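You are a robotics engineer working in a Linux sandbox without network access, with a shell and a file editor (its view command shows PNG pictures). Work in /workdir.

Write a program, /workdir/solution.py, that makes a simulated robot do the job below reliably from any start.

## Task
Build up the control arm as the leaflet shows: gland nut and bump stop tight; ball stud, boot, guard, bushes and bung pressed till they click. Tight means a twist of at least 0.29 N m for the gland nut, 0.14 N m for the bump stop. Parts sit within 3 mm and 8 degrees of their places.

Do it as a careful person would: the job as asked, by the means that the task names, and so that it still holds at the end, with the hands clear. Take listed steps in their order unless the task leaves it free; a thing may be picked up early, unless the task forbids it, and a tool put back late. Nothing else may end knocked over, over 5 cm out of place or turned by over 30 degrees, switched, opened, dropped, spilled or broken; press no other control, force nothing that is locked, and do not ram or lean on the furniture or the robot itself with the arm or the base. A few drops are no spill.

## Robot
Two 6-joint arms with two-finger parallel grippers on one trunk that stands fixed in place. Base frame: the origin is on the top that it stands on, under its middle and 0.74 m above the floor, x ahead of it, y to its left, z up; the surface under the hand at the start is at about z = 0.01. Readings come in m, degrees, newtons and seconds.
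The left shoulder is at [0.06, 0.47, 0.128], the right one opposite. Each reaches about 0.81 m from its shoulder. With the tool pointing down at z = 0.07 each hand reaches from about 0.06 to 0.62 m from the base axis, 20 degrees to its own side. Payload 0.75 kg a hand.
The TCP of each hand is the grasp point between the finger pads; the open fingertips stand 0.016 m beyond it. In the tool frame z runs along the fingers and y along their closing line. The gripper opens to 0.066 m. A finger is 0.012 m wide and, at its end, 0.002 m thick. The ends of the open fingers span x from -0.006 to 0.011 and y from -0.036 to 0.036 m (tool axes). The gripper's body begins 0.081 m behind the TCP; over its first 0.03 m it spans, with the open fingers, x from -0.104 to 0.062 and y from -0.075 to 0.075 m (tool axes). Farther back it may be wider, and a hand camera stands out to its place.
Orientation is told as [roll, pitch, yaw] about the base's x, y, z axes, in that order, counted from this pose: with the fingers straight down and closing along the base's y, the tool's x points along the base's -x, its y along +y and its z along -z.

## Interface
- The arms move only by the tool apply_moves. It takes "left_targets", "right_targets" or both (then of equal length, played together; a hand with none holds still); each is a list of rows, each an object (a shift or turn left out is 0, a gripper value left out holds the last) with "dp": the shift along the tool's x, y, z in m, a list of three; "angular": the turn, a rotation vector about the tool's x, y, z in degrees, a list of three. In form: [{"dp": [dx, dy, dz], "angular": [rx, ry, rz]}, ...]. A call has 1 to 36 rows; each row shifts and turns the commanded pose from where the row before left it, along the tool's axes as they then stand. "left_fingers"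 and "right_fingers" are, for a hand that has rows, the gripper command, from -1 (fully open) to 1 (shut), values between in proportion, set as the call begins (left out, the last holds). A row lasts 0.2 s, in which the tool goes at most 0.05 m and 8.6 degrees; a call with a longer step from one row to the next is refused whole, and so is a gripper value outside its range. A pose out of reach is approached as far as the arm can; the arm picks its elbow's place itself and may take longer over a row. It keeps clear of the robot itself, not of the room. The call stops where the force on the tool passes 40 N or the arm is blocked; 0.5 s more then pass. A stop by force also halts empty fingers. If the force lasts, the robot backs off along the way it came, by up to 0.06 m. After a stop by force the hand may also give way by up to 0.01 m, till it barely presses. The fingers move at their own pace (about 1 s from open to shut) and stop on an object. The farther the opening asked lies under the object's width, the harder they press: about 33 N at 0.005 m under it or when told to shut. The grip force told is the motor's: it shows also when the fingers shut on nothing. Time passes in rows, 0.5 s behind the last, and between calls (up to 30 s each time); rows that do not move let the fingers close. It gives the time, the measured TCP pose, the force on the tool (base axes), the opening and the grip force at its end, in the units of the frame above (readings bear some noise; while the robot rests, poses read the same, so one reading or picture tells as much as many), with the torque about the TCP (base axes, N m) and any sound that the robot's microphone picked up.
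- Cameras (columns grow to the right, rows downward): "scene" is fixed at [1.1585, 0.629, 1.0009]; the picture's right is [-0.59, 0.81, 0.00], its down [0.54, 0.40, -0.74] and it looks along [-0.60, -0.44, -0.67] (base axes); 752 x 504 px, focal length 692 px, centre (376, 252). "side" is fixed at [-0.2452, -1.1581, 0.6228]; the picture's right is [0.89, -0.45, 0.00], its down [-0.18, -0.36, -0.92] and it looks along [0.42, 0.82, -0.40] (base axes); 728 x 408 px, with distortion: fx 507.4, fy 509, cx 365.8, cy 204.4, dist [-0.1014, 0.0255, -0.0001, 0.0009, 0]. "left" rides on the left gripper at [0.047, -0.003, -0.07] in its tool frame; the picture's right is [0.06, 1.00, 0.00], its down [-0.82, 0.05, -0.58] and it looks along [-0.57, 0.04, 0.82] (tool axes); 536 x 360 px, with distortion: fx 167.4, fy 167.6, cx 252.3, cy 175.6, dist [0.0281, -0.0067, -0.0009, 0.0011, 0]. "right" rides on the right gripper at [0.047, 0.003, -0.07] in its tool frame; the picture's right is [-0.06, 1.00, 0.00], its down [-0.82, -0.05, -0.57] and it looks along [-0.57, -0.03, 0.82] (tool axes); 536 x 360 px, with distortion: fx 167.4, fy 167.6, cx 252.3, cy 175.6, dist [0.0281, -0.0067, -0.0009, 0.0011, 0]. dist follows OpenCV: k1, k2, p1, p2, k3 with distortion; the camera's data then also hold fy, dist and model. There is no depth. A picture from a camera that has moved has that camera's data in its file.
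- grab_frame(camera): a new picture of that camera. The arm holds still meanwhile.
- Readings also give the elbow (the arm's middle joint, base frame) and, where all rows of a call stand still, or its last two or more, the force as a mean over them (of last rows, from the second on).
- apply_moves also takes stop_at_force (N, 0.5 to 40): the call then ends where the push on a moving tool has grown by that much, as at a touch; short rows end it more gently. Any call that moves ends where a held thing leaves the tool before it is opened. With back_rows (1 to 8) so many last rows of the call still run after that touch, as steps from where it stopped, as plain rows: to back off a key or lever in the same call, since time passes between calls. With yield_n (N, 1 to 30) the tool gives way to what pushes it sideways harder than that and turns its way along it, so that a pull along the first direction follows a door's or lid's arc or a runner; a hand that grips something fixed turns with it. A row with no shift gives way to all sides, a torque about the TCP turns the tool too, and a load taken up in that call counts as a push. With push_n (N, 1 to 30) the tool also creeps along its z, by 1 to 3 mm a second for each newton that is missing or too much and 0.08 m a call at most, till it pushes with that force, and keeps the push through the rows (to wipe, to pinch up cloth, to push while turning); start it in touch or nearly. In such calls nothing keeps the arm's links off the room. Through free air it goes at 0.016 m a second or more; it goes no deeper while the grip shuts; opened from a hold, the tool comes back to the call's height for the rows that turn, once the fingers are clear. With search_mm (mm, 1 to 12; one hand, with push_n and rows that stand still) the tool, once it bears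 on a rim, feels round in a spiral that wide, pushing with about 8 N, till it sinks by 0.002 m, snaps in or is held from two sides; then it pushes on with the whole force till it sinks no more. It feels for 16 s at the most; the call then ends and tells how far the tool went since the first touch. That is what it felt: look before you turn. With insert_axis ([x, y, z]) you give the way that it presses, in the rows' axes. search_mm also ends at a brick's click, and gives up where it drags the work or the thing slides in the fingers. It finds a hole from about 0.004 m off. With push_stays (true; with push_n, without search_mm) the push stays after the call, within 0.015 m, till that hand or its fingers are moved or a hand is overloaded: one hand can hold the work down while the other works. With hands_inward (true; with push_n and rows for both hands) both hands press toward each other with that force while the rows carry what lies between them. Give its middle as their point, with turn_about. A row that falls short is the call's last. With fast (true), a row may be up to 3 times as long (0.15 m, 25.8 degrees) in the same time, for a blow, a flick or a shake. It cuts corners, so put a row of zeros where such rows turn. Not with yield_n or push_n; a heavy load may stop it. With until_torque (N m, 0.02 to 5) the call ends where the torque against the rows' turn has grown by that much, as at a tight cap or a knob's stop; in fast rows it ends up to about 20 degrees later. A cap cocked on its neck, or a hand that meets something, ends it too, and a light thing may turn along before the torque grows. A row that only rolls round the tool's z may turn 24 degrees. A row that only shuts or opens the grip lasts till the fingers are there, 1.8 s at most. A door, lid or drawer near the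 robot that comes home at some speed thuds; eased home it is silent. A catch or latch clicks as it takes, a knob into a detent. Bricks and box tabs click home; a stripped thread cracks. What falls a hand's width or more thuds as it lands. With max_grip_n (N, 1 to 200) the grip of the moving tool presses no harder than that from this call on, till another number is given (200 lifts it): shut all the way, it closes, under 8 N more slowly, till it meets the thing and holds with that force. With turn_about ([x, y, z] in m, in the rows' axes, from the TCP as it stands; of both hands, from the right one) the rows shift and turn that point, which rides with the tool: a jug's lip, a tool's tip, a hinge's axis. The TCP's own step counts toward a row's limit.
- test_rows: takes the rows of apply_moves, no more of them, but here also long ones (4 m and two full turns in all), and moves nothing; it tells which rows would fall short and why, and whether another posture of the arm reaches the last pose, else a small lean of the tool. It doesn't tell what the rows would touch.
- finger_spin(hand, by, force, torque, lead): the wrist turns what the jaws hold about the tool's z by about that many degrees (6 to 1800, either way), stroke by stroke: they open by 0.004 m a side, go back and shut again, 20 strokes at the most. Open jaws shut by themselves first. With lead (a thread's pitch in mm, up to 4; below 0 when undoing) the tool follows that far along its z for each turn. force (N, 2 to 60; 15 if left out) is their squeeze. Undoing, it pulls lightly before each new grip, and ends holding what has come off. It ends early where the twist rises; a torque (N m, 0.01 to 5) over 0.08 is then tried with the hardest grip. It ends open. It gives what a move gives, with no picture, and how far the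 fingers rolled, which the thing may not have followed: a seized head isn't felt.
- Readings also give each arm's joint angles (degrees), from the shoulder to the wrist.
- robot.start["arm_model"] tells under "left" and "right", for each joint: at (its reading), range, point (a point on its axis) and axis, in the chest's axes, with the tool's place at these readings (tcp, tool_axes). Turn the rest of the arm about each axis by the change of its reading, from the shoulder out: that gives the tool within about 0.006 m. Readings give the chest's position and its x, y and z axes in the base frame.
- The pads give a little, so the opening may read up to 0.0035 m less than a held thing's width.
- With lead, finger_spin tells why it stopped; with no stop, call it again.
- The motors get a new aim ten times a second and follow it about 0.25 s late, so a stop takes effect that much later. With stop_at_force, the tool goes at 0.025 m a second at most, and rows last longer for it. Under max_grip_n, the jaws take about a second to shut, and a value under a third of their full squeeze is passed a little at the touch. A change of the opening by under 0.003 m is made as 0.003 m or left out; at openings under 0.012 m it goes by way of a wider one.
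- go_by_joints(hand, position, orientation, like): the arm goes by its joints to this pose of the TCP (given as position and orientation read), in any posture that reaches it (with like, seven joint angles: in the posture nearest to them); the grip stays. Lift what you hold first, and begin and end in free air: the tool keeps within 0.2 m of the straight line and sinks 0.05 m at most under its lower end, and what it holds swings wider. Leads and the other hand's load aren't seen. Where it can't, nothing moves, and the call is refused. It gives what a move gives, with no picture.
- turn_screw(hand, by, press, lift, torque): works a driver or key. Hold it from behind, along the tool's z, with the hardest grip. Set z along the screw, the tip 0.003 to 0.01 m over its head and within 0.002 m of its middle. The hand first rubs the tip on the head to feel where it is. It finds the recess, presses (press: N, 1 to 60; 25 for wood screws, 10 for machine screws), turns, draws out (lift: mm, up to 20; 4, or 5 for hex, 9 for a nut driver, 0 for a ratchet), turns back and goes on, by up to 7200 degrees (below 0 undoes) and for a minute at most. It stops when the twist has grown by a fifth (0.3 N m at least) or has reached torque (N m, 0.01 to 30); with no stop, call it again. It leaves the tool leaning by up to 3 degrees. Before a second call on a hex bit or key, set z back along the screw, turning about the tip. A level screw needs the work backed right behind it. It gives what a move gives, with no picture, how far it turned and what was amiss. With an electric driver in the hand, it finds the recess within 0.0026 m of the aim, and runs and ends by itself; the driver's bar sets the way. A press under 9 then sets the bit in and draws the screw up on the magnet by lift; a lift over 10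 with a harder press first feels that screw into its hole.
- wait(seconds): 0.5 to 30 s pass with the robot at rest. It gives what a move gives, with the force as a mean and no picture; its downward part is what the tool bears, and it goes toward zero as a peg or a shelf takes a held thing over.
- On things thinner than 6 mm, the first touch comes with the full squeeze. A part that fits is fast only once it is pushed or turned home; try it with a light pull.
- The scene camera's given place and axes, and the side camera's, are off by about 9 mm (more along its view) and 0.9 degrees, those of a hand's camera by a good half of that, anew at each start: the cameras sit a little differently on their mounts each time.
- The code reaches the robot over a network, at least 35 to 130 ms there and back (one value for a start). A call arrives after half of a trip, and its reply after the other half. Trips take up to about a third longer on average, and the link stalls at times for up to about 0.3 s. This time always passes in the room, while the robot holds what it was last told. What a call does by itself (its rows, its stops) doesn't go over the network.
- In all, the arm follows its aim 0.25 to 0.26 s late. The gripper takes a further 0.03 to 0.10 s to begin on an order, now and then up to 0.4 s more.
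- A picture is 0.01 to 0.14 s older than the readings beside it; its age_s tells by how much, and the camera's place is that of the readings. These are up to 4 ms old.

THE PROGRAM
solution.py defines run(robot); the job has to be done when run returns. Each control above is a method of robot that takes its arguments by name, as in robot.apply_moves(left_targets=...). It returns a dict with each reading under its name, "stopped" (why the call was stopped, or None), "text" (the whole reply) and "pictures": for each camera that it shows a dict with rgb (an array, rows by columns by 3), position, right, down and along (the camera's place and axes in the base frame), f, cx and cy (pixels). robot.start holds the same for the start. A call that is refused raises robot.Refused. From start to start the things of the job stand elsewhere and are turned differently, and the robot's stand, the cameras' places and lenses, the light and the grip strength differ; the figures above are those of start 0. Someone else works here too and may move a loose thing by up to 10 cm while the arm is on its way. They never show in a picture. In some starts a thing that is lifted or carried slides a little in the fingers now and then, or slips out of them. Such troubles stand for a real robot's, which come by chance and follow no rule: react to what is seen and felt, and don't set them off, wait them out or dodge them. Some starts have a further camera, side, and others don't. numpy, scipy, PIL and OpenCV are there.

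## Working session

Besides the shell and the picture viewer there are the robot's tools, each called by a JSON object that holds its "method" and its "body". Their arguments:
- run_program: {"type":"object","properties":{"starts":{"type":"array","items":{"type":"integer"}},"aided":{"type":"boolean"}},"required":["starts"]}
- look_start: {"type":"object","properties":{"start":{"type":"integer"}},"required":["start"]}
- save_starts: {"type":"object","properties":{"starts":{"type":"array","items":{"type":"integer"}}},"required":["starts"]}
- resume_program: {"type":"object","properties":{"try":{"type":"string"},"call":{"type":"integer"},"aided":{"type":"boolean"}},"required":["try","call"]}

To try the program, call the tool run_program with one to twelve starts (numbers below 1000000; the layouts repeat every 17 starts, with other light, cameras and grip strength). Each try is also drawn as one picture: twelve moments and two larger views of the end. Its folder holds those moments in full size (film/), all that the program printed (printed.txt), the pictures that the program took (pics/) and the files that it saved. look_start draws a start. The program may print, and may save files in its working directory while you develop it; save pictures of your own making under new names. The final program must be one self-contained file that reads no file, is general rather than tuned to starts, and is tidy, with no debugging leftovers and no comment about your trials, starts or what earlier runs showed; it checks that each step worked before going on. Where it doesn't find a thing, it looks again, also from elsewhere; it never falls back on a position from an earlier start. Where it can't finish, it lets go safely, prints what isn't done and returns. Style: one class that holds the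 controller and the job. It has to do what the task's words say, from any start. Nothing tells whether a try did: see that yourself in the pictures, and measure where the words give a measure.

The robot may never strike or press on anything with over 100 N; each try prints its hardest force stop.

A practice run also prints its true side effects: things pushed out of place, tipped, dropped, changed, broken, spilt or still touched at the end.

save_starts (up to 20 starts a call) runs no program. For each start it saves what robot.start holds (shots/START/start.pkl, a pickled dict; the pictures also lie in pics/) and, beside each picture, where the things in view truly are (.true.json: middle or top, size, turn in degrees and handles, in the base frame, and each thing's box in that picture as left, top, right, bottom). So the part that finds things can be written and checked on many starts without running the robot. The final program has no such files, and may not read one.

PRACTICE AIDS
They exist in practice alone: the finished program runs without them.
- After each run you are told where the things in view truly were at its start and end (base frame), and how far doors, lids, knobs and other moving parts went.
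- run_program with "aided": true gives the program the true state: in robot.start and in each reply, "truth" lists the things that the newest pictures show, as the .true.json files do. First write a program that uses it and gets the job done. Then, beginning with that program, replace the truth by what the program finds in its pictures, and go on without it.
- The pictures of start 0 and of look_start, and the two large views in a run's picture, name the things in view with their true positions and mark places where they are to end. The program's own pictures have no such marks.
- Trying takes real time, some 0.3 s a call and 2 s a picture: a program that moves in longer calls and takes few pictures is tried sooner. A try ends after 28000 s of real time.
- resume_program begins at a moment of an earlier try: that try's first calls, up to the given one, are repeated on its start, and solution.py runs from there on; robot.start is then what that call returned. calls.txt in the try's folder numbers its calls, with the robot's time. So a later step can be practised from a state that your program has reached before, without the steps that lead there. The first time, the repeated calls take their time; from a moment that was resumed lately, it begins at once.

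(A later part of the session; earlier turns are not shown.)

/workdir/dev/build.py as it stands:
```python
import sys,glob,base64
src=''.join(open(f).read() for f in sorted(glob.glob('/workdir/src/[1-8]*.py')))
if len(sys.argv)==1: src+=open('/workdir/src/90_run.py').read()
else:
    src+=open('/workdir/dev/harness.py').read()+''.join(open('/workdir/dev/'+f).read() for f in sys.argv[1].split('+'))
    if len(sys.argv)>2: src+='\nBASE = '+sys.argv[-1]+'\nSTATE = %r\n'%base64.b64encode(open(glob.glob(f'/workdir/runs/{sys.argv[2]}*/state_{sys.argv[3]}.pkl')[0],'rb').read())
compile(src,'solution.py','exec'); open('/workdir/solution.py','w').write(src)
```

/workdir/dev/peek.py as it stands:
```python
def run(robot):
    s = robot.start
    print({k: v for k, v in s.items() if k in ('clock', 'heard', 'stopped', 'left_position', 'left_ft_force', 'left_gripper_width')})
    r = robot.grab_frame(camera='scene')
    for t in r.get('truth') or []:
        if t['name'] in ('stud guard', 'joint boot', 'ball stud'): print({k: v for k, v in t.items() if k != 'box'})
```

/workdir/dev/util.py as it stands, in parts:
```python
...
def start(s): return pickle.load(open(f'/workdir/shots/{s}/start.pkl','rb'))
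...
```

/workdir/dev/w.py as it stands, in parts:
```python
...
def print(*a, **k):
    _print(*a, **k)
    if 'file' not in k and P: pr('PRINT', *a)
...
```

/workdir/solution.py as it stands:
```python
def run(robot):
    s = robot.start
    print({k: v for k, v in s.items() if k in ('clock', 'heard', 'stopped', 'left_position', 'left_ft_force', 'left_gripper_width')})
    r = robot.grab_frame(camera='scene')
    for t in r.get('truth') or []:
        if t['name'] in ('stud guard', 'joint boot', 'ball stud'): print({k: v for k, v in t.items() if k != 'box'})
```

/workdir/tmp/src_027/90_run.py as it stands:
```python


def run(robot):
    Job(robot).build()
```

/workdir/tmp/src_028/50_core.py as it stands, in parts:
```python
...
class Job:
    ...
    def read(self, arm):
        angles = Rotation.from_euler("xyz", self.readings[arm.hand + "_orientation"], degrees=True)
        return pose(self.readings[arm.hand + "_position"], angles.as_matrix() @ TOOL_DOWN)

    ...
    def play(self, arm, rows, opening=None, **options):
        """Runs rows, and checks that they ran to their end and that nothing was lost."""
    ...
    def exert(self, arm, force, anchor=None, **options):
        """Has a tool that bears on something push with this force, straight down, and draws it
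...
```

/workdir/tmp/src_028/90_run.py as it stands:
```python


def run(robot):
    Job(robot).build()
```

{"method": "resume_program", "body": {"try": "028_start37", "call": 346, "aided": true}}

```text
start 37: the program ran to its end; ended at 519 s after 1 calls; force stops 0; side effects: ca guard is still touched; picture: runs/029_start37/film.png
truly, at the start (base frame, m): ball cup middle [0.257, 0.202, 0.009], turned 91.0 degrees; bearing ring middle [0.471, 0.003, 0.005], turned 88.0 degrees; bush sleeve middle [0.305, -0.403, 0.024], turned -5.0 degrees; bush sleeve middle [0.336, -0.322, 0.024], turned -42.0 degrees; ball stud middle [0.423, 0.482, 0.047], turned -20.0 degrees; gland nut middle [0.557, 0.296, 0.009], turned -60.0 degrees; joint boot middle [0.461, 0.367, 0.012], turned 131.0 degrees; stud guard middle [0.314, 0.317, 0.033], turned 80.0 degrees; small arm bush middle [0.413, -0.334, 0.022], turned 97.0 degrees; large arm bush middle [0.457, -0.475, 0.022], turned 3.0 degrees; bump stop middle [0.087, -0.175, 0.02], turned 162.0 degrees; drain bung middle [0.491, -0.178, 0.01], turned 94.0 degrees; leaflet middle [0.659, -0.052, 0.133], turned -94.0 degrees
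truly, at the end (base frame, m): ball cup middle [0.285, 0.1, 0.046], turned 88.0 degrees; bearing ring middle [0.285, 0.1, 0.059], turned 139.0 degrees; bush sleeve middle [0.305, -0.403, 0.024], turned -5.0 degrees; bush sleeve middle [0.336, -0.322, 0.024], turned -42.0 degrees; ball stud middle [0.285, 0.1, 0.089], turned -86.0 degrees; gland nut middle [0.285, 0.1, 0.065], turned -122.0 degrees; joint boot middle [0.285, 0.1, 0.081], turned 85.0 degrees; stud guard middle [0.285, 0.099, 0.105], turned 49.0 degrees; small arm bush middle [0.413, -0.334, 0.022], turned 97.0 degrees; large arm bush middle [0.457, -0.475, 0.022], turned 3.0 degrees; bump stop middle [0.087, -0.175, 0.02], turned 162.0 degrees; drain bung middle [0.491, -0.178, 0.01], turned 94.0 degrees; leaflet middle [0.659, -0.052, 0.133], turned -94.0 degrees; parts bin middle [0.665, -0.58, 0.063], turned -88.0 degrees
{'stopped': None, 'clock': 518.5, 'left_position': [0.2899, 0.0951, 0.097], 'left_ft_force': [-1.4, 3.2, 16.5], 'left_gripper_width': 0.043, 'heard': 'snap'}
{'name': 'ball stud', 'centre': [0.285, 0.1, 0.089], 'size': [0.028, 0.028, 0.093], 'yaw': -86.0, 'tilt': 0, 'foot_top_z': [0.042, 0.135]}
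{'name': 'joint boot', 'centre': [0.285, 0.1, 0.081], 'size': [0.039, 0.039, 0.023], 'yaw': 85.0, 'tilt': 0, 'foot_top_z': [0.069, 0.092]}
{'name': 'stud guard', 'centre': [0.285, 0.099, 0.105], 'size': [0.046, 0.046, 0.066], 'yaw': 49.0, 'tilt': 2, 'foot_top_z': [0.071, 0.139]}
```

```bash
cd /workdir/runs/028_start37; awk '$2>735' calls.txt | sed 's/ s apply_moves//; s/ s grab_frame/ PIC/' | tr '\n' ';'
```

```text
508 736.1;509 737.1;510 738.4;511 739.8;512 740.9;513 741.7;514 742.5;515 743.3;516 744.6;517 744.7 PIC;518 748.1;519 750.1;520 750.2 PIC;521 751.4;522 752.5;523 753.3;524 755.1;525 772.1;526 773.0;527 774.8;528 775.8;529 776.9;530 779.9;531 780.9;532 782.0;533 783.6;534 784.4;535 787.5;536 788.5;537 791.5;538 792.3;539 793.4;540 795.0;541 795.8;542 798.9;543 799.9;544 802.9;545 803.7;546 804.5;547 806.0;548 806.8;549 809.8;550 810.9;551 811.9;552 814.9;553 816.0;554 816.8;555 818.2;556 819.0;557 822.0;558 823.1;559 824.1;560 827.1;561 828.0;562 829.2;563 830.0;564 831.6;565 832.5;566 835.1;567 836.2;568 837.0;569 837.8;570 839.4;571 841.0;572 842.2;573 843.8;574 844.6;575 845.6;576 846.6;577 847.5;578 848.3;579 849.1;580 850.0;581 850.8;582 851.6;583 852.7;584 853.5;585 854.5;586 855.6;587 856.6;588 857.4;589 858.2;590 862.0;591 862.1 PIC;592 863.8;593 863.9 PIC;594 865.0;595 866.0;596 867.0;597 868.4;598 869.2;599 870.4;600 870.6 PIC;601 873.0;602 874.8;603 874.9 PIC;604 876.1;605 877.3;606 878.4;607 880.2;608 882.0;609 895.9;610 897.0;611 898.0;612 899.0;613 900.1;614 901.1;615 902.3;616 903.3;617 904.4;618 905.2;619 906.2;620 907.3;621 908.3;622 909.1;623 910.2;624 911.3;625 912.3;626 913.4;627 914.4;628 915.7;629 916.8;630 917.6;631 918.6;632 920.3;633 924.0;
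```

{"method": "resume_program", "body": {"try": "028_start37", "call": 350, "aided": true}}

```text
start 37: the program ran to its end; ended at 523 s after 1 calls; force stops 0; side effects: none; picture: runs/030_start37/film.png
truly, at the start (base frame, m): ball cup middle [0.257, 0.202, 0.009], turned 91.0 degrees; bearing ring middle [0.471, 0.003, 0.005], turned 88.0 degrees; bush sleeve middle [0.305, -0.403, 0.024], turned -5.0 degrees; bush sleeve middle [0.336, -0.322, 0.024], turned -42.0 degrees; ball stud middle [0.423, 0.482, 0.047], turned -20.0 degrees; gland nut middle [0.557, 0.296, 0.009], turned -60.0 degrees; joint boot middle [0.461, 0.367, 0.012], turned 131.0 degrees; stud guard middle [0.314, 0.317, 0.033], turned 80.0 degrees; small arm bush middle [0.413, -0.334, 0.022], turned 97.0 degrees; large arm bush middle [0.457, -0.475, 0.022], turned 3.0 degrees; bump stop middle [0.087, -0.175, 0.02], turned 162.0 degrees; drain bung middle [0.491, -0.178, 0.01], turned 94.0 degrees; leaflet middle [0.659, -0.052, 0.133], turned -94.0 degrees
truly, at the end (base frame, m): bush sleeve middle [0.305, -0.403, 0.024], turned -5.0 degrees; bush sleeve middle [0.336, -0.322, 0.024], turned -42.0 degrees; ball stud middle [0.285, 0.1, 0.089], turned -86.0 degrees; gland nut middle [0.285, 0.1, 0.065], turned -122.0 degrees; stud guard middle [0.285, 0.101, 0.106], turned 48.0 degrees; small arm bush middle [0.413, -0.334, 0.022], turned 97.0 degrees; large arm bush middle [0.457, -0.475, 0.022], turned 3.0 degrees; bump stop middle [0.087, -0.175, 0.02], turned 162.0 degrees; drain bung middle [0.491, -0.178, 0.01], turned 94.0 degrees; leaflet middle [0.659, -0.052, 0.133], turned -94.0 degrees; parts bin middle [0.665, -0.58, 0.063],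 turned -88.0 degrees
{'stopped': None, 'clock': 523.3, 'left_position': [0.2911, 0.0951, 0.1704], 'left_ft_force': [-0.1, 0.6, -3.1], 'left_gripper_width': 0.0661}
{'name': 'ball stud', 'centre': [0.285, 0.1, 0.089], 'size': [0.028, 0.028, 0.093], 'yaw': -86.0, 'tilt': 0, 'foot_top_z': [0.042, 0.135]}
{'name': 'stud guard', 'centre': [0.285, 0.101, 0.106], 'size': [0.046, 0.046, 0.066], 'yaw': 48.0, 'tilt': 0, 'foot_top_z': [0.073, 0.139]}
```

```bash
cd /workdir; cat > dev/x11.py <<'EOF'
def run(robot):
    j = Job.__new__(Job); j.robot, j.readings, j.clicked, j.balked = robot, robot.start, True, []
    j.todo = STEPS[5:]
    q = np.delete(robot.start['left_joint angles'], 2) * DEG
    arm = SimpleNamespace(hand='left', side=1, errors=np.zeros(11), held=None, parked=False, shoulder=np.array([0.06, 0.47, 0.128]))
    if 'arm_model' in robot.start: arm.shoulder = np.add(robot.start["chest position"], robot.start["arm_model"]['left']["point"][1])
    print(arm.shoulder)
    def show(tag):
        s = j.readings
        r = robot.grab_frame(camera='scene')
        print(tag, [s.get(k) for k in ('heard', 'stopped', 'left_position', 'left_ft_force', 'left_gripper_width')],
              [(t['centre'], t['tilt'], t['foot_top_z']) for t in r['truth'] if t['name'] == 'stud guard'])
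    show('start')
    j.exert(arm, 0); show('relax')
    j.play(arm, [STILL], 0.066); show('open')
    j.play(arm, [STILL] * 3); show('wait')
    j.play(arm, [STILL], 0); j.play(arm, [STILL] * 2, 0); show('shut')
    a = j.read(arm)
    for f in (-3, -6): j.exert(arm, f, a); show(f)
    for f in (0, 5, 10, 15, 20, 25, 30, 0): j.exert(arm, f, a); show(f)
    j.play(arm, [STILL], 0.066); show('open')
EOF
cat src/[1-8]*.py dev/x11.py > solution.py
```

```text
(no output)
```

{"method": "resume_program", "body": {"try": "028_start37", "call": 346, "aided": true}}

```text
start 37: the program ran to its end; ended at 538 s after 32 calls; force stops 0; side effects: none; picture: runs/031_start37/film.png
truly, at the start (base frame, m): ball cup middle [0.257, 0.202, 0.009], turned 91.0 degrees; bearing ring middle [0.471, 0.003, 0.005], turned 88.0 degrees; bush sleeve middle [0.305, -0.403, 0.024], turned -5.0 degrees; bush sleeve middle [0.336, -0.322, 0.024], turned -42.0 degrees; ball stud middle [0.423, 0.482, 0.047], turned -20.0 degrees; gland nut middle [0.557, 0.296, 0.009], turned -60.0 degrees; joint boot middle [0.461, 0.367, 0.012], turned 131.0 degrees; stud guard middle [0.314, 0.317, 0.033], turned 80.0 degrees; small arm bush middle [0.413, -0.334, 0.022], turned 97.0 degrees; large arm bush middle [0.457, -0.475, 0.022], turned 3.0 degrees; bump stop middle [0.087, -0.175, 0.02], turned 162.0 degrees; drain bung middle [0.491, -0.178, 0.01], turned 94.0 degrees; leaflet middle [0.659, -0.052, 0.133], turned -94.0 degrees
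truly, at the end (base frame, m): bush sleeve middle [0.305, -0.403, 0.024], turned -5.0 degrees; bush sleeve middle [0.336, -0.322, 0.024], turned -42.0 degrees; ball stud middle [0.285, 0.1, 0.089], turned -86.0 degrees; gland nut middle [0.285, 0.1, 0.065], turned -122.0 degrees; stud guard middle [0.285, 0.1, 0.104], turned 47.0 degrees; small arm bush middle [0.413, -0.334, 0.022], turned 97.0 degrees; large arm bush middle [0.457, -0.475, 0.022], turned 3.0 degrees; bump stop middle [0.087, -0.175, 0.02], turned 162.0 degrees; drain bung middle [0.491, -0.178, 0.01], turned 94.0 degrees; leaflet middle [0.659, -0.052, 0.133], turned -94.0 degrees; parts bin middle [0.665, -0.58, 0.063], turned -88.0 degrees
[0.06   0.47   0.1281]
start ['snap', None, [0.2899, 0.0951, 0.097], [-1.4, 3.2, 16.5], 0.043] [([0.285, 0.099, 0.105], 2, [0.071, 0.139])]
relax [None, None, [0.29, 0.0952, 0.0977], [-2.2, 2.4, 4.4], 0.043] [([0.285, 0.099, 0.106], 2, [0.072, 0.14])]
open [None, None, [0.2903, 0.0955, 0.0943], [-0.8, 1.2, -0.2], 0.0661] [([0.284, 0.101, 0.106], 0, [0.073, 0.139])]
wait [None, None, [0.2903, 0.0954, 0.0942], [-1.1, 1.0, 0.2], 0.0661] [([0.284, 0.101, 0.106], 0, [0.073, 0.139])]
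shut [None, None, [0.2901, 0.0953, 0.0941], [-0.9, 0.3, 1.3], 0.043] [([0.285, 0.101, 0.106], 0, [0.073, 0.139])]
-3 [None, None, [0.2901, 0.0954, 0.0941], [-1.6, 1.2, -0.3], 0.043] [([0.285, 0.101, 0.106], 0, [0.073, 0.139])]
-6 [None, None, [0.29, 0.095, 0.0954], [0.7, -0.4, -1.6], 0.043] [([0.284, 0.101, 0.107], 0, [0.074, 0.14])]
0 [None, None, [0.29, 0.0947, 0.0957], [0.0, 1.4, -0.8], 0.043] [([0.284, 0.1, 0.107], 0, [0.074, 0.14])]
5 [None, None, [0.2902, 0.0952, 0.0944], [1.7, -3.6, 0.8], 0.043] [([0.285, 0.101, 0.106], 0, [0.073, 0.139])]
10 [None, None, [0.2902, 0.0951, 0.094], [0.7, -2.5, 10.1], 0.043] [([0.285, 0.101, 0.105], 0, [0.072, 0.138])]
15 [None, None, [0.2903, 0.0951, 0.094], [0.4, -2.1, 12.3], 0.043] [([0.285, 0.101, 0.105], 0, [0.072, 0.138])]
20 [None, None, [0.2903, 0.095, 0.0939], [1.0, -1.0, 18.1], 0.043] [([0.285, 0.101, 0.105], 0, [0.072, 0.138])]
25 ['snap', None, [0.2899, 0.0948, 0.0931], [2.0, -2.2, 23.6], 0.043] [([0.285, 0.1, 0.104], 0, [0.071, 0.137])]
30 [None, None, [0.2899, 0.0948, 0.0931], [1.4, -0.8, 25.6], 0.043] [([0.285, 0.1, 0.104], 0, [0.071, 0.137])]
0 [None, None, [0.2902, 0.0945, 0.0931], [-4.4, 6.5, 4.2], 0.043] [([0.285, 0.1, 0.104], 0, [0.071, 0.137])]
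open [None, None, [0.291, 0.0951, 0.0904], [-1.0, 1.7, 0.3], 0.0661] [([0.285, 0.1, 0.104], 0, [0.071, 0.137])]
```

```bash
cd /workdir; cat > dev/clicks.py <<'EOF'
import sys,glob,re
for pat in sys.argv[1:]:
  for f in sorted(glob.glob(f'/workdir/runs/{pat}*/out.txt')):
    step=''; o=[]
    for l in open(f):
        m=re.search(r'STEP (.*)',l)
        if m: step=m.group(1).split()[-1]
        m=re.search(r"'heard': '([^']*)'",l)
        if m:
            F=re.search(r'F \[([^]]*)\]',l).group(1).split(',')[2]
            o.append(f"{step}:{m.group(1).replace('snap','S')}{'p' if 'probe' in l else ''}{'' if 'press_home' in l else '('+l.split()[4].split('/')[-1]+')'}{float(F):.0f}")
    if o: print(f.split('/')[-2],*o)
EOF
python3 dev/clicks.py 01[4-9] 02[0-2] 027; cd dev; python3 build.py w.py
```

```text
014_start1 stud:S18 boot:S18 guard:S22 bush:Sp20 bush:Sp20
014_start10 stud:S20 boot:S20 guard:S20 bush:Sp25 bush:Sp34
014_start2 stud:S18 boot:S18 guard:S21 bush:Sp19 bush:Sp22
015_start10 bung:Sp18
017_start12 stud:S18
017_start13 stud:S18
017_start14 stud:S18
017_start15 stud:S20
017_start3 stud:S17
017_start4 stud:S16
017_start5 stud:S19
017_start6 stud:S20
017_start7 stud:S18
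017_start8 stud:S17
018_start8 boot:S14 guard:S18 bush:Sp26 bush:Sp18 bung:S15
020_start18 stud:S18 boot:Sp20 guard:S19 bush:Sp25 bush:Sp19 bung:S16
020_start19 stud:S19 boot:S19 guard:S22 bush:Sp28 bush:Sp21 bung:S16
020_start21 stud:S22
020_start22 stud:S16
020_start23 stud:S19 boot:S20 guard:S23 bush:Sp22 bush:Sp27 bung:S11
020_start24 stud:S18 boot:S21 guard:S18 bush:Sp20 bush:Sp21 bung:S15
020_start26 stud:S17 boot:S19 guard:S20 bush:Sp25 bush:Sp24
020_start27 stud:S18
020_start28 stud:S19 boot:S22 guard:S23 bush:Sp16 bush:Sp20 sleeve:pop(press)6 sleeve:S(lift)-2 bung:S8
021_start22 boot:S17 guard:S20
022_start22 bush:Sp21 bush:Sp22 sleeve:pop(press)8 sleeve:S(let_go)1 bung:S16
027_start29 stud:S16 boot:S22 guard:S19 bush:Sp27 bush:Sp24 bung:S14
027_start30 stud:S14 boot:S20 guard:S20 bush:Sp29 bush:Sp29 bung:S8
```

{"method": "run_program", "body": {"starts": [37,38], "aided": true}}

```text
start 37: the program ran to its end; ended at 961 s after 634 calls; force stops 0; side effects: none; picture: runs/032_start37/film.png
truly, at the start (base frame, m): ball cup middle [0.257, 0.202, 0.009], turned 91.0 degrees; bearing ring middle [0.471, 0.003, 0.005], turned 88.0 degrees; bush sleeve middle [0.305, -0.403, 0.024], turned -5.0 degrees; bush sleeve middle [0.336, -0.322, 0.024], turned -42.0 degrees; ball stud middle [0.423, 0.482, 0.047], turned -20.0 degrees; gland nut middle [0.557, 0.296, 0.009], turned -60.0 degrees; joint boot middle [0.461, 0.367, 0.012], turned 131.0 degrees; stud guard middle [0.314, 0.317, 0.033], turned 80.0 degrees; small arm bush middle [0.413, -0.334, 0.022], turned 97.0 degrees; large arm bush middle [0.457, -0.475, 0.022], turned 3.0 degrees; bump stop middle [0.087, -0.175, 0.02], turned 162.0 degrees; drain bung middle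 [0.491, -0.178, 0.01], turned 94.0 degrees; leaflet middle [0.659, -0.052, 0.133], turned -94.0 degrees
truly, at the end (base frame, m): ball cup middle [0.285, 0.1, 0.046], turned 90.0 degrees; bearing ring middle [0.285, 0.1, 0.059], turned 160.0 degrees; bush sleeve middle [0.26, -0.135, 0.046], turned 43.0 degrees; bush sleeve middle [0.385, -0.205, 0.046], turned -47.0 degrees; ball stud middle [0.285, 0.1, 0.089], turned -76.0 degrees; gland nut middle [0.285, 0.1, 0.065], turned -115.0 degrees; joint boot middle [0.285, 0.1, 0.081], turned 75.0 degrees; stud guard middle [0.285, 0.1, 0.104], turned 47.0 degrees; small arm bush middle [0.26, -0.135, 0.045], turned 139.0 degrees; large arm bush middle [0.385, -0.205, 0.045], turned 16.0 degrees; bump stop middle [0.283, 0.005, 0.074], turned 147.0 degrees; drain bung middle [0.337, -0.125, 0.063], turned 95.0 degrees; parts bin middle [0.665, -0.58, 0.063], turned -88.0 degrees
joint boot: the left arm stopped: stopped in row 2 (left hand): the held thing left the tool; the commanded pose is now the measured one; trying again
small arm bush: it caught on the way into its seat; trying again
The control arm is built up.

start 38: the program ran to its end; ended at 957 s after 678 calls; force stops 0; side effects: none; picture: runs/032_start38/film.png
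truly, at the start (base frame, m): ball cup middle [0.22, -0.101, 0.009], turned 178.0 degrees; bearing ring middle [0.362, 0.35, 0.005], turned 15.0 degrees; bush sleeve middle [0.381, -0.348, 0.024], turned 20.0 degrees; bush sleeve middle [0.466, -0.379, 0.024], turned -103.0 degrees; ball stud middle [0.517, 0.194, 0.047], turned -86.0 degrees; gland nut middle [0.457, 0.464, 0.009], turned -125.0 degrees; joint boot middle [0.372, 0.441, 0.012], turned -179.0 degrees; stud guard middle [0.579, 0.309, 0.033], turned 170.0 degrees; small arm bush middle [0.172, -0.263, 0.022], turned 96.0 degrees; large arm bush middle [0.525, -0.07, 0.022], turned -175.0 degrees; bump stop middle [0.406, -0.27, 0.02], turned 86.0 degrees; drain bung middle [0.37, -0.535, 0.01], turned 103.0 degrees; leaflet middle [0.69, 0.029, 0.133], turned -84.0 degrees
truly, at the end (base frame, m): ball cup middle [0.335, 0.15, 0.046], turned -179.0 degrees; bearing ring middle [0.335, 0.15, 0.059], turned -17.0 degrees; bush sleeve middle [0.435, -0.155, 0.046], turned 54.0 degrees; bush sleeve middle [0.31, -0.085, 0.046], turned -61.0 degrees; ball stud middle [0.335, 0.15, 0.089], turned -114.0 degrees; gland nut middle [0.335, 0.15, 0.065], turned 163.0 degrees; joint boot middle [0.335, 0.15, 0.081], turned 135.0 degrees; stud guard middle [0.335, 0.15, 0.104], turned 109.0 degrees; small arm bush middle [0.31, -0.085, 0.045], turned 98.0 degrees; large arm bush middle [0.435, -0.155, 0.045], turned -178.0 degrees; bump stop middle [0.333, 0.055, 0.074], turned 165.0 degrees; drain bung middle [0.387, -0.075, 0.063], turned 164.0 degrees; parts bin middle [0.715, -0.53, 0.063], turned -88.0 degrees
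gland nut: it slipped out of the fingers; trying again
gland nut: the left arm stopped: stopped in row 4 (left hand): the held thing left the tool; the commanded pose is now the measured one; trying again
The control arm is built up.
```

```bash
cd /workdir; python3 dev/clicks.py 032; cd dev; grep -h "STEP\|PRINT" ../runs/032_start37/out.txt | cut -c1-100; a=$(grep "STEP joint" ../runs/032_start37/out.txt | sed 's/\[//; s/ .*//'); b=$(grep "STEP large" ../runs/032_start37/out.txt | sed 's/\[//; s/ .*//'); W=150 ./lg 32 37 $((a+10)) $b | grep -v "pick/sink\|approach" | sed "s/{'push_n': 4}//"
```

```text
032_start37 stud:S19 boot:Sp21 guard:S20 bush:Sp32 bush:Sp20 bung:S12
032_start38 stud:S18 boot:S22 guard:S22 bush:Sp26 bush:Sp21 bung:S14
[54 90s] CHECKPOINT 54 STEP ball cup
[87 168s] CHECKPOINT 87 STEP ball stud
[115 204s] CHECKPOINT 115 STEP bearing ring
[182 313s] CHECKPOINT 182 STEP gland nut
[260 422s] CHECKPOINT 260 STEP joint boot
[309 493s] PRINT joint boot: the left arm stopped: stopped in row 2 (left hand): the held thing left
[317 503s] CHECKPOINT 317 STEP stud guard
[353 548s] CHECKPOINT 353 STEP large arm bush
[394 595s] CHECKPOINT 394 STEP small arm bush
[414 635s] PRINT small arm bush: it caught on the way into its seat; trying again
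[448 701s] CHECKPOINT 448 STEP bush sleeve
[482 745s] CHECKPOINT 482 STEP bush sleeve
[521 790s] CHECKPOINT 521 STEP bump stop
[603 910s] CHECKPOINT 603 STEP drain bung
[631 955s] PRINT The control arm is built up.
[270 434s] . l pick/take/lift tip [459.9 366.8 2.7 -0.3 0.] w44.8 F [0.7, 0.3, 0.9] 
[271 435s] . l pick/take/shut tip [460.5 367.3 2.5 -0.3 -0.1] w36.0 F [-2.5, 0.1, 2.9] 
[272 436s] . l pick/take/shut tip [460.4 367.3 2.5 -0.3 0.] w32.2 F [-0.9, -0.1, 2.1] 
[273 437s] . l pick/take/shut tip [460.4 367.3 2.5 -0.3 0.] w30.4 F [-0.8, 0.8, 2.4] 
[274 438s] . l pick/take/lift part [455.8 367.7 28.5 1.5 -0.3] w30.1 F [-0.5, -0.2, -2.6] 
[275 438s] inhand 0.99/39 [0.4, -0.1, 0.6, -0.0, -0.1, 0.0] grip 2.4 at [0.456, 0.368, 0.039] [([0.456, 0.367, 0.04], 1)]
[276 442s] . l hover/travel part [285.3 103.1 181.1 -1.4 -0.6] w29.7 F [-2.2, 3.9, -2.8] 
[277 444s] . l hover part [290.9 96.3 154.6 -0.8 0.7] w29.7 F [-0.4, -0.6, 1.9] 
[278 444s] inhand 0.85/35 [-0.0, -0.2, 0.3, 0.0, 0.0, -0.0] grip 2.8 at [0.291, 0.096, 0.166] [([0.289, 0.096, 0.165], 1)]
[278 444s] local [0. -1.5 -0.9 -0.3 0.1] 0.74/217
[279 445s] . l engage/sink part [0.8 0.1 147.7 0.1 -0.] w29.7 F [0.6, -1.2, 1.1] 
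[280 446s] . l engage/sink part [1.1 -0.5 140.3 0.1 0.1] w29.7 F [0.6, -1.6, 0.8] 
[281 447s] . l engage/sink part [1. 0. 137.5 0.2 0.] w29.7 F [-0.1, -0.6, 0.8] 
[282 449s] . l engage/press part [0.5 0.4 123.8 0.1 0.1] w29.7 F [0.1, -1.0, 1.1]  
[283 450s] . l engage/sink part [1. 0.4 116.1 0. 0.] w29.7 F [0.2, -0.7, 1.4] 
[284 451s] . l engage/sink part [1.1 -0.4 102.6 -0.1 -0.] w29.7 F [0.2, -0.4, 2.4] 
[285 453s] . l engage/sink part [-0.1 -0.1 84.6 -0.1 -0.1] w37.4 F [-1.1, 0.6, 1.9] 
[286 454s] . l engage/sink part [-0.4 0. 80.6 -0.2 -0.1] w37.8 F [-0.1, 1.2, 3.4] 
[287 455s] . l engage/sink part [-0.6 0.5 76.8 0.3 -0.4] w37.8 F [-1.3, 2.2, 3.7] 
[288 457s] . l engage/press part [-0.7 0.4 75. 0.4 -0.4] w37.8 F [-1.9, 3.3, 5.2]  
[289 459s] . l engage/press part [-0.8 0.1 73.8 0.4 -0.4] w37.8 F [-2.0, 3.0, 5.3]  
[290 460s] . l engage/press part [-0.5 0.6 72.9 0.4 -0.4] w37.4 F [-2.4, 3.8, 4.4]  
[291 474s] . l engage/press part [1. -1.2 68.4 0.9 -0.7] w37.4 F [-0.7, 1.3, 4.2] {'push_n': 7, 'search_mm': 3} {'stopped': 'row 6 (left hand): it san
[292 475s] . l press_home/exert part [0.9 -1.2 68.3 0.9 -0.7] w36.7 F [1.8, -4.1, 9.8] 
[293 476s] . l press_home/exert part [0.8 -1.2 68.3 0.9 -0.5] w36.7 F [0.4, 0.0, 15.1] 
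[294 477s] . l press_home/exert part [0.8 -1.2 68.2 0.9 -0.5] w36.7 F [1.7, -2.5, 18.7] 
[295 478s] . l press_home/exert part [0.7 -1.1 67.9 0.8 -0.6] w36.7 F [-0.9, 1.6, 28.4] 
[296 479s] . l let_go/relax/exert part [1. -1.4 68.7 0.9 -0.7] w36.7 F [-2.7, 4.3, -1.3] 
[297 480s] . l let_go tip [2. -2.5 72. -1. 0.8] w57.0 F [-1.7, 3.6, -1.0] 
[298 481s] . l let_go/lift tip [2.5 -2.5 99.4 -1.6 1.8] w57.0 F [-0.1, 0.3, -2.6] 
[299 483s] . l probe tip [3.7 -2.6 109.4 0.3 -0.3] w28.0 F [3.7, -5.5, 0.3] 
[300 484s] . l probe tip [3.6 -2.5 109.5 0.3 -0.3] w28.0 F [3.1, -3.8, 0.5] 
[301 485s] . l probe/sink tip [1.2 0.5 101.1 0.1 -0.2] w28.0 F [2.6, -4.6, 0.0] 
[302 486s] . l probe/sink tip [-1.1 -1.2 99. 0.3 -0.4] w28.0 F [2.3, -3.1, 0.5] 
[303 487s] . l probe/sink tip [-0.1 -1. 97.9 0.4 -0.6] w28.0 F [-0.1, 0.3, 1.7] 
[304 488s] . l probe/sink tip [-0.2 -0.5 92.1 -0. 0.] w28.0 F [-1.0, 1.5, 0.8] 
[305 489s] . l probe/sink tip [1. -2.3 90.5 0.3 -0.5] w28.7 F [0.0, -2.4, 10.6] 
[306 490s] . l probe/press_home/exert tip [1.1 -2.4 90.4 0.2 -0.7] w28.7 F [1.2, -1.1, 15.3] 
[307 491s] . l probe/press_home/exert tip [1.3 -1.8 88.8 0.2 -0.7] w29.0 F [2.4, -2.5, 20.8] {'heard': 'snap'}
[308 492s] . l probe/let_go/relax/exert tip [1.5 -2. 88.9 0.3 -0.6] w29.4 F [-2.3, 2.0, 6.1] 
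[309 493s] . l probe/let_go/relax/exert tip [2.9 -4.8 94.2 0.8 -1.4] w22.7 F [-0.1, 0.7, 0.9] {'stopped': 'row 2 (left hand): the held thing left the 
[309 493s] PRINT joint boot: the left arm stopped: stopped in row 2 (left hand): the held thing left the tool; the commanded pose is now the measured 
[310 494s] . l back_off/let_go tip [290.3 93.6 93.3 1. -1.5] w32.5 F [-0.1, -0.5, 0.6] 
[311 496s] . l back_off/let_go/lift tip [289.9 95. 157. 0.5 -0.5] w32.5 F [1.0, -0.2, -2.7] 
[312 498s] . l hover/travel tip [286.9 100.1 176.9 -0. -0.] w32.5 F [0.0, -0.4, -1.9] 
[313 500s] . l hover tip [289.2 96.5 163.2 0.6 -1.2] w32.5 F [1.4, -2.2, 1.6] 
[314 500s] local [0.1 -2.4 -0.5 0. 0.2] 0.70/353
[315 501s] . l let_go tip [1.4 -0.5 162.1 0.6 -1.] w57.4 F [1.2, -2.7, 1.5] 
[316 502s] . l let_go/lift tip [0.7 0.2 165.8 0.4 -0.7] w57.4 F [-1.5, 2.6, -1.5] 
[317 503s] . l lift tip [0.6 0.6 169. 0.3 -0.5] w57.4 F [-0.9, 1.9, -2.6] 
[317 503s] CHECKPOINT 317 STEP stud guard
[317 503s] plan sguard(0.312,0.318)0.89 left fit cost 0.0 lean 0 q [-31. 2. 129. 0. 48. -1.]
[319 507s] scan + sguard(0.315,0.317)0.96 nnest(0.367,0.219)0.84 -
[320 509s] . l pick tip [314.6 317.1 83.4 0.8 -0.6] w66.1 F [-0.1, -0.3, 1.7] 
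[321 509s] close sguard(0.315,0.317)0.92 lift 0.4 [([0.314, 0.317, 0.033], 0)]
[322 510s] . l pick tip [314.2 317.4 82.6 0.7 -0.5] w66.1 F [0.6, 0.3, 1.4] 
[329 519s] . l pick/take/lift tip [313. 317.2 8.5 -0.1 0.2] w43.4 F [1.2, -1.4, 3.3] 
[330 520s] . l pick/take/shut tip [313. 317.2 8.5 -0.1 0.2] w43.4 F [1.5, -1.2, 4.7] 
[331 521s] . l pick/take/lift part [309.7 320.1 34.4 1.2 -0.9] w43.0 F [0.7, -1.0, -1.8] 
[332 521s] inhand 0.86/69 [1.2, 0.1, 0.4, -0.1, 0.2, -0.0] grip 8.5 at [0.309, 0.32, 0.067] [([0.31, 0.32, 0.068], 2)]
[333 524s] . l hover/travel part [288.8 101.7 180.3 -0.9 0.1] w43.0 F [-1.9, 3.8, -3.0] 
[334 526s] . l hover part [290.2 96.3 155.4 -0.8 0.5] w43.0 F [0.9, -0.5, 1.8] 
[335 526s] inhand 0.89/72 [0.2, -0.0, -0.1, -0.1, 0.0, 0.0] grip 8.4 at [0.29, 0.097, 0.189] [([0.288, 0.097, 0.187], 1)]
[335 526s] local [0.1 -1.8 -0.9 -0.2 0.1] 0.77/187
[336 527s] . l engage/sink part [0. -0.7 147.6 0.1 0.1] w43.0 F [0.3, 0.3, 2.1] 
[337 528s] . l engage/sink part [-0.3 0.2 140.9 0.2 0.] w43.0 F [0.7, 0.4, 2.0] 
[338 529s] . l engage/sink part [0.2 -0.2 138.8 0.1 -0.] w43.0 F [0.9, -0.5, 1.8] 
[339 531s] . l engage/press part [0.1 0.3 124.5 0.2 -0.2] w43.0 F [0.8, -1.3, 2.5]  
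[340 532s] . l engage/sink part [0.6 -0.6 116.9 0.1 -0.] w43.0 F [1.0, 0.1, 1.0] 
[341 533s] . l engage/sink part [1.4 -0.1 106. -0.4 0.] w43.0 F [0.1, -1.4, 0.9] 
[342 534s] . l engage/sink part [0.3 0.2 102.8 -0. 0.] w43.0 F [1.4, -1.1, 1.7] 
[343 536s] . l engage/press part [0.4 -0.2 88.9 0. 0.1] w43.0 F [0.1, -0.5, 1.5]  
[344 537s] . l engage/sink part [-0.2 0.5 81.1 0.1 -0.] w43.0 F [-0.1, -0.1, 1.1] 
[345 538s] . l engage/sink part [-0.5 0.8 76.7 0.2 -0.2] w43.0 F [-2.2, 4.4, 6.1] 
[346 540s] . l engage/press part [-0.4 1.4 75. 0.3 -0.4] w43.0 F [-2.5, 5.0, 4.2]  
[347 541s] . l press_home/exert part [-0.9 2.1 73.9 0.3 -0.5] w43.0 F [3.0, -3.6, 13.9] 
[348 542s] . l press_home/exert part [-0.9 2.5 72.9 0.2 -0.4] w43.0 F [-0.1, 0.0, 19.9] {'heard': 'snap'}
[349 543s] . l let_go/relax/exert part [-0.9 2.4 72.8 0.4 -0.6] w43.0 F [-4.6, 8.6, 2.3] 
[350 544s] . l let_go/relax/exert part [-1. 2.6 72.8 0.4 -0.6] w43.0 F [1.7, -5.2, 0.8] 
[351 545s] . l let_go tip [-2. 5.9 81.3 -0.7 1.4] w66.1 F [-0.4, 1.1, 0.1] 
[352 547s] . l let_go/lift tip [-2.8 7.8 142.2 -1.9 3.] w66.1 F [-0.5, -0.3, -2.6] 
[353 548s] . l lift tip [-2.7 7.7 157.2 -1.8 3.] w66.1 F [0.1, -0.9, -1.9] 
[353 548s] CHECKPOINT 353 STEP large arm bush
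[353 548s] plan lbush(0.456,-0.475)0.87 right fit cost 0.7 lean 0 q [-1. 15. 104. 0. 61. -16.]
```

```bash
cd /workdir/dev; for r in "20 28" "22 22"; do set -- $r; n=$(grep "'pop'" ../runs/0$1_start$2/out.txt | head -1 | sed 's/\[//; s/ .*//'); W=230 ./lg $1 $2 $((n-3)) $((n+6)); echo; done
```

```text
[500 704s] . r engage/sink part [0.8 0.6 71.6 -0.4 -0.1] w16.9 F [0.3, 0.4, 1.3] 
[501 705s] . r engage/sink part [0.5 -0.4 69.2 -0.4 -0.1] w16.9 F [0.0, 0.6, 1.0] 
[502 707s] . r engage/press part [-1.3 -0.2 66.8 0.1 -0.1] w16.9 F [-1.3, 0.0, 0.5] {'push_n': 4} 
[503 726s] . r engage/press part [-2.3 -0. 38.7 0.2 0.1] w16.9 F [-3.3, -2.2, 5.7] {'push_n': 7, 'search_mm': 3} {'the right tool went since the first touch': [-0.0007, -0.0003, -0.0002], 'heard': 'pop'}
[504 727s] . r let_go/relax/exert part [-2.4 0.1 38.6 0.4 -0.1] w16.9 F [-0.2, 0.7, 1.4] 
[505 728s] . r let_go tip [-2.1 -1.5 68.6 -0.3 -0.4] w38.9 F [-0.4, -0.1, 0.6] 
[506 729s] . r let_go/lift tip [-3.7 -4.1 80.2 -0.9 -1.6] w38.9 F [0.7, 0.2, -2.3] {'heard': 'snap'}
[507 730s] . r probe tip [-1.5 -1.2 86. -0.5 -0.4] w11.8 F [-0.1, 0.6, -1.5] 
[508 731s] . r probe tip [-1.3 -1. 86.6 -0.4 -0.3] w11.8 F [0.4, 0.2, -1.9] 
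[509 732s] . r probe/sink tip [3.7 4.3 86.5 0.5 1.3] w11.8 F [-0.1, 0.3, 0.7] 

[437 621s] . r engage/sink part [0.7 -0.9 67.2 0.3 0.5] w16.8 F [-1.5, -2.6, -0.1] 
[438 622s] . r engage/press part [-0.7 0.5 65.5 0.2 0.3] w16.8 F [-0.7, -0.4, 7.2] {'push_n': 4} 
[439 624s] . r engage/press part [-1. 0.5 65.3 0.2 0.3] w16.8 F [-0.7, -1.8, 3.7] {'push_n': 4} 
[440 643s] . r engage/press part [-2.3 0.1 40.1 -0.3 -0.2] w16.8 F [2.2, 0.4, 8.4] {'push_n': 7, 'search_mm': 3} {'the right tool went since the first touch': [-0.0014, -0.0009, -0.0002], 'heard': 'pop'}
[441 644s] . r let_go/relax/exert part [-2.2 0. 40.2 -0.4 -0.2] w16.8 F [-1.0, -3.4, 0.8] 
[442 646s] . r let_go tip [-6.4 2.3 69. 0.4 0.3] w40.9 F [0.1, 1.6, 1.1] {'heard': 'snap'}
[443 646s] . r let_go/lift tip [-7.5 -0.5 78.4 -0.2 -1.1] w40.9 F [-0.2, -0.1, -2.3] 
[444 648s] . r probe tip [-0.6 0.2 83.8 -0.1 -0.2] w11.8 F [1.2, 0.0, -2.6] 
[445 648s] . r probe tip [-0.5 0.5 84.7 -0. -0.1] w11.8 F [-1.1, 0.9, -2.2] 
[446 649s] . r probe/sink tip [0.7 2.8 82. 0.3 0.7] w11.8 F [1.5, 4.2, -0.8] 
```

```bash
cd /workdir; cp dev/peek.py solution.py
```

```text
(no output)
```

{"method": "resume_program", "body": {"try": "028_start37", "call": 344, "aided": true}}

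```text
start 37: the program ran to its end; ended at 517 s after 1 calls; force stops 0; side effects: ca guard is still touched; picture: runs/033_start37/film.png
truly, at the start (base frame, m): ball cup middle [0.257, 0.202, 0.009], turned 91.0 degrees; bearing ring middle [0.471, 0.003, 0.005], turned 88.0 degrees; bush sleeve middle [0.305, -0.403, 0.024], turned -5.0 degrees; bush sleeve middle [0.336, -0.322, 0.024], turned -42.0 degrees; ball stud middle [0.423, 0.482, 0.047], turned -20.0 degrees; gland nut middle [0.557, 0.296, 0.009], turned -60.0 degrees; joint boot middle [0.461, 0.367, 0.012], turned 131.0 degrees; stud guard middle [0.314, 0.317, 0.033], turned 80.0 degrees; small arm bush middle [0.413, -0.334, 0.022], turned 97.0 degrees; large arm bush middle [0.457, -0.475, 0.022], turned 3.0 degrees; bump stop middle [0.087, -0.175, 0.02], turned 162.0 degrees; drain bung middle [0.491, -0.178, 0.01], turned 94.0 degrees; leaflet middle [0.659, -0.052, 0.133], turned -94.0 degrees
truly, at the end (base frame, m): ball cup middle [0.285, 0.1, 0.046], turned 88.0 degrees; bearing ring middle [0.285, 0.1, 0.059], turned 139.0 degrees; bush sleeve middle [0.305, -0.403, 0.024], turned -5.0 degrees; bush sleeve middle [0.336, -0.322, 0.024], turned -42.0 degrees; ball stud middle [0.285, 0.099, 0.09], turned -86.0 degrees; gland nut middle [0.285, 0.1, 0.065], turned -122.0 degrees; joint boot middle [0.285, 0.1, 0.081], turned 85.0 degrees; stud guard middle [0.286, 0.097, 0.107], turned 49.0 degrees; small arm bush middle [0.413, -0.334, 0.022], turned 97.0 degrees; large arm bush middle [0.457, -0.475, 0.022], turned 3.0 degrees; bump stop middle [0.087, -0.175, 0.02], turned 162.0 degrees; drain bung middle [0.491, -0.178, 0.01], turned 94.0 degrees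; leaflet middle [0.659, -0.052, 0.133], turned -94.0 degrees; parts bin middle [0.665, -0.58, 0.063], turned -88.0 degrees
{'stopped': None, 'clock': 516.4, 'left_position': [0.2906, 0.094, 0.0993], 'left_ft_force': [-3.1, 5.7, 4.2], 'left_gripper_width': 0.0434}
{'name': 'ball stud', 'centre': [0.285, 0.099, 0.09], 'size': [0.028, 0.028, 0.093], 'yaw': -86.0, 'tilt': 2, 'foot_top_z': [0.043, 0.137]}
{'name': 'joint boot', 'centre': [0.285, 0.1, 0.081], 'size': [0.039, 0.039, 0.023], 'yaw': 85.0, 'tilt': 0, 'foot_top_z': [0.069, 0.092]}
{'name': 'stud guard', 'centre': [0.286, 0.097, 0.107], 'size': [0.046, 0.046, 0.066], 'yaw': 49.0, 'tilt': 4, 'foot_top_z': [0.072, 0.142]}
```

{"method": "resume_program", "body": {"try": "028_start37", "call": 345, "aided": true}}

```text
start 37: the program ran to its end; ended at 518 s after 1 calls; force stops 0; side effects: ca guard is still touched; picture: runs/034_start37/film.png
truly, at the start (base frame, m): ball cup middle [0.257, 0.202, 0.009], turned 91.0 degrees; bearing ring middle [0.471, 0.003, 0.005], turned 88.0 degrees; bush sleeve middle [0.305, -0.403, 0.024], turned -5.0 degrees; bush sleeve middle [0.336, -0.322, 0.024], turned -42.0 degrees; ball stud middle [0.423, 0.482, 0.047], turned -20.0 degrees; gland nut middle [0.557, 0.296, 0.009], turned -60.0 degrees; joint boot middle [0.461, 0.367, 0.012], turned 131.0 degrees; stud guard middle [0.314, 0.317, 0.033], turned 80.0 degrees; small arm bush middle [0.413, -0.334, 0.022], turned 97.0 degrees; large arm bush middle [0.457, -0.475, 0.022], turned 3.0 degrees; bump stop middle [0.087, -0.175, 0.02], turned 162.0 degrees; drain bung middle [0.491, -0.178, 0.01], turned 94.0 degrees; leaflet middle [0.659, -0.052, 0.133], turned -94.0 degrees
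truly, at the end (base frame, m): bush sleeve middle [0.305, -0.403, 0.024], turned -5.0 degrees; bush sleeve middle [0.336, -0.322, 0.024], turned -42.0 degrees; gland nut middle [0.285, 0.1, 0.065], turned -122.0 degrees; stud guard middle [0.285, 0.099, 0.106], turned 49.0 degrees; small arm bush middle [0.413, -0.334, 0.022], turned 97.0 degrees; large arm bush middle [0.457, -0.475, 0.022], turned 3.0 degrees; bump stop middle [0.087, -0.175, 0.02], turned 162.0 degrees; drain bung middle [0.491, -0.178, 0.01], turned 94.0 degrees; leaflet middle [0.659, -0.052, 0.133], turned -94.0 degrees; parts bin middle [0.665, -0.58, 0.063], turned -88.0 degrees
{'stopped': None, 'clock': 517.4, 'left_position': [0.29, 0.0947, 0.0982], 'left_ft_force': [2.9, -4.2, 13.0], 'left_gripper_width': 0.0434}
{'name': 'stud guard', 'centre': [0.285, 0.099, 0.106], 'size': [0.046, 0.046, 0.066], 'yaw': 49.0, 'tilt': 2, 'foot_top_z': [0.072, 0.14]}
```

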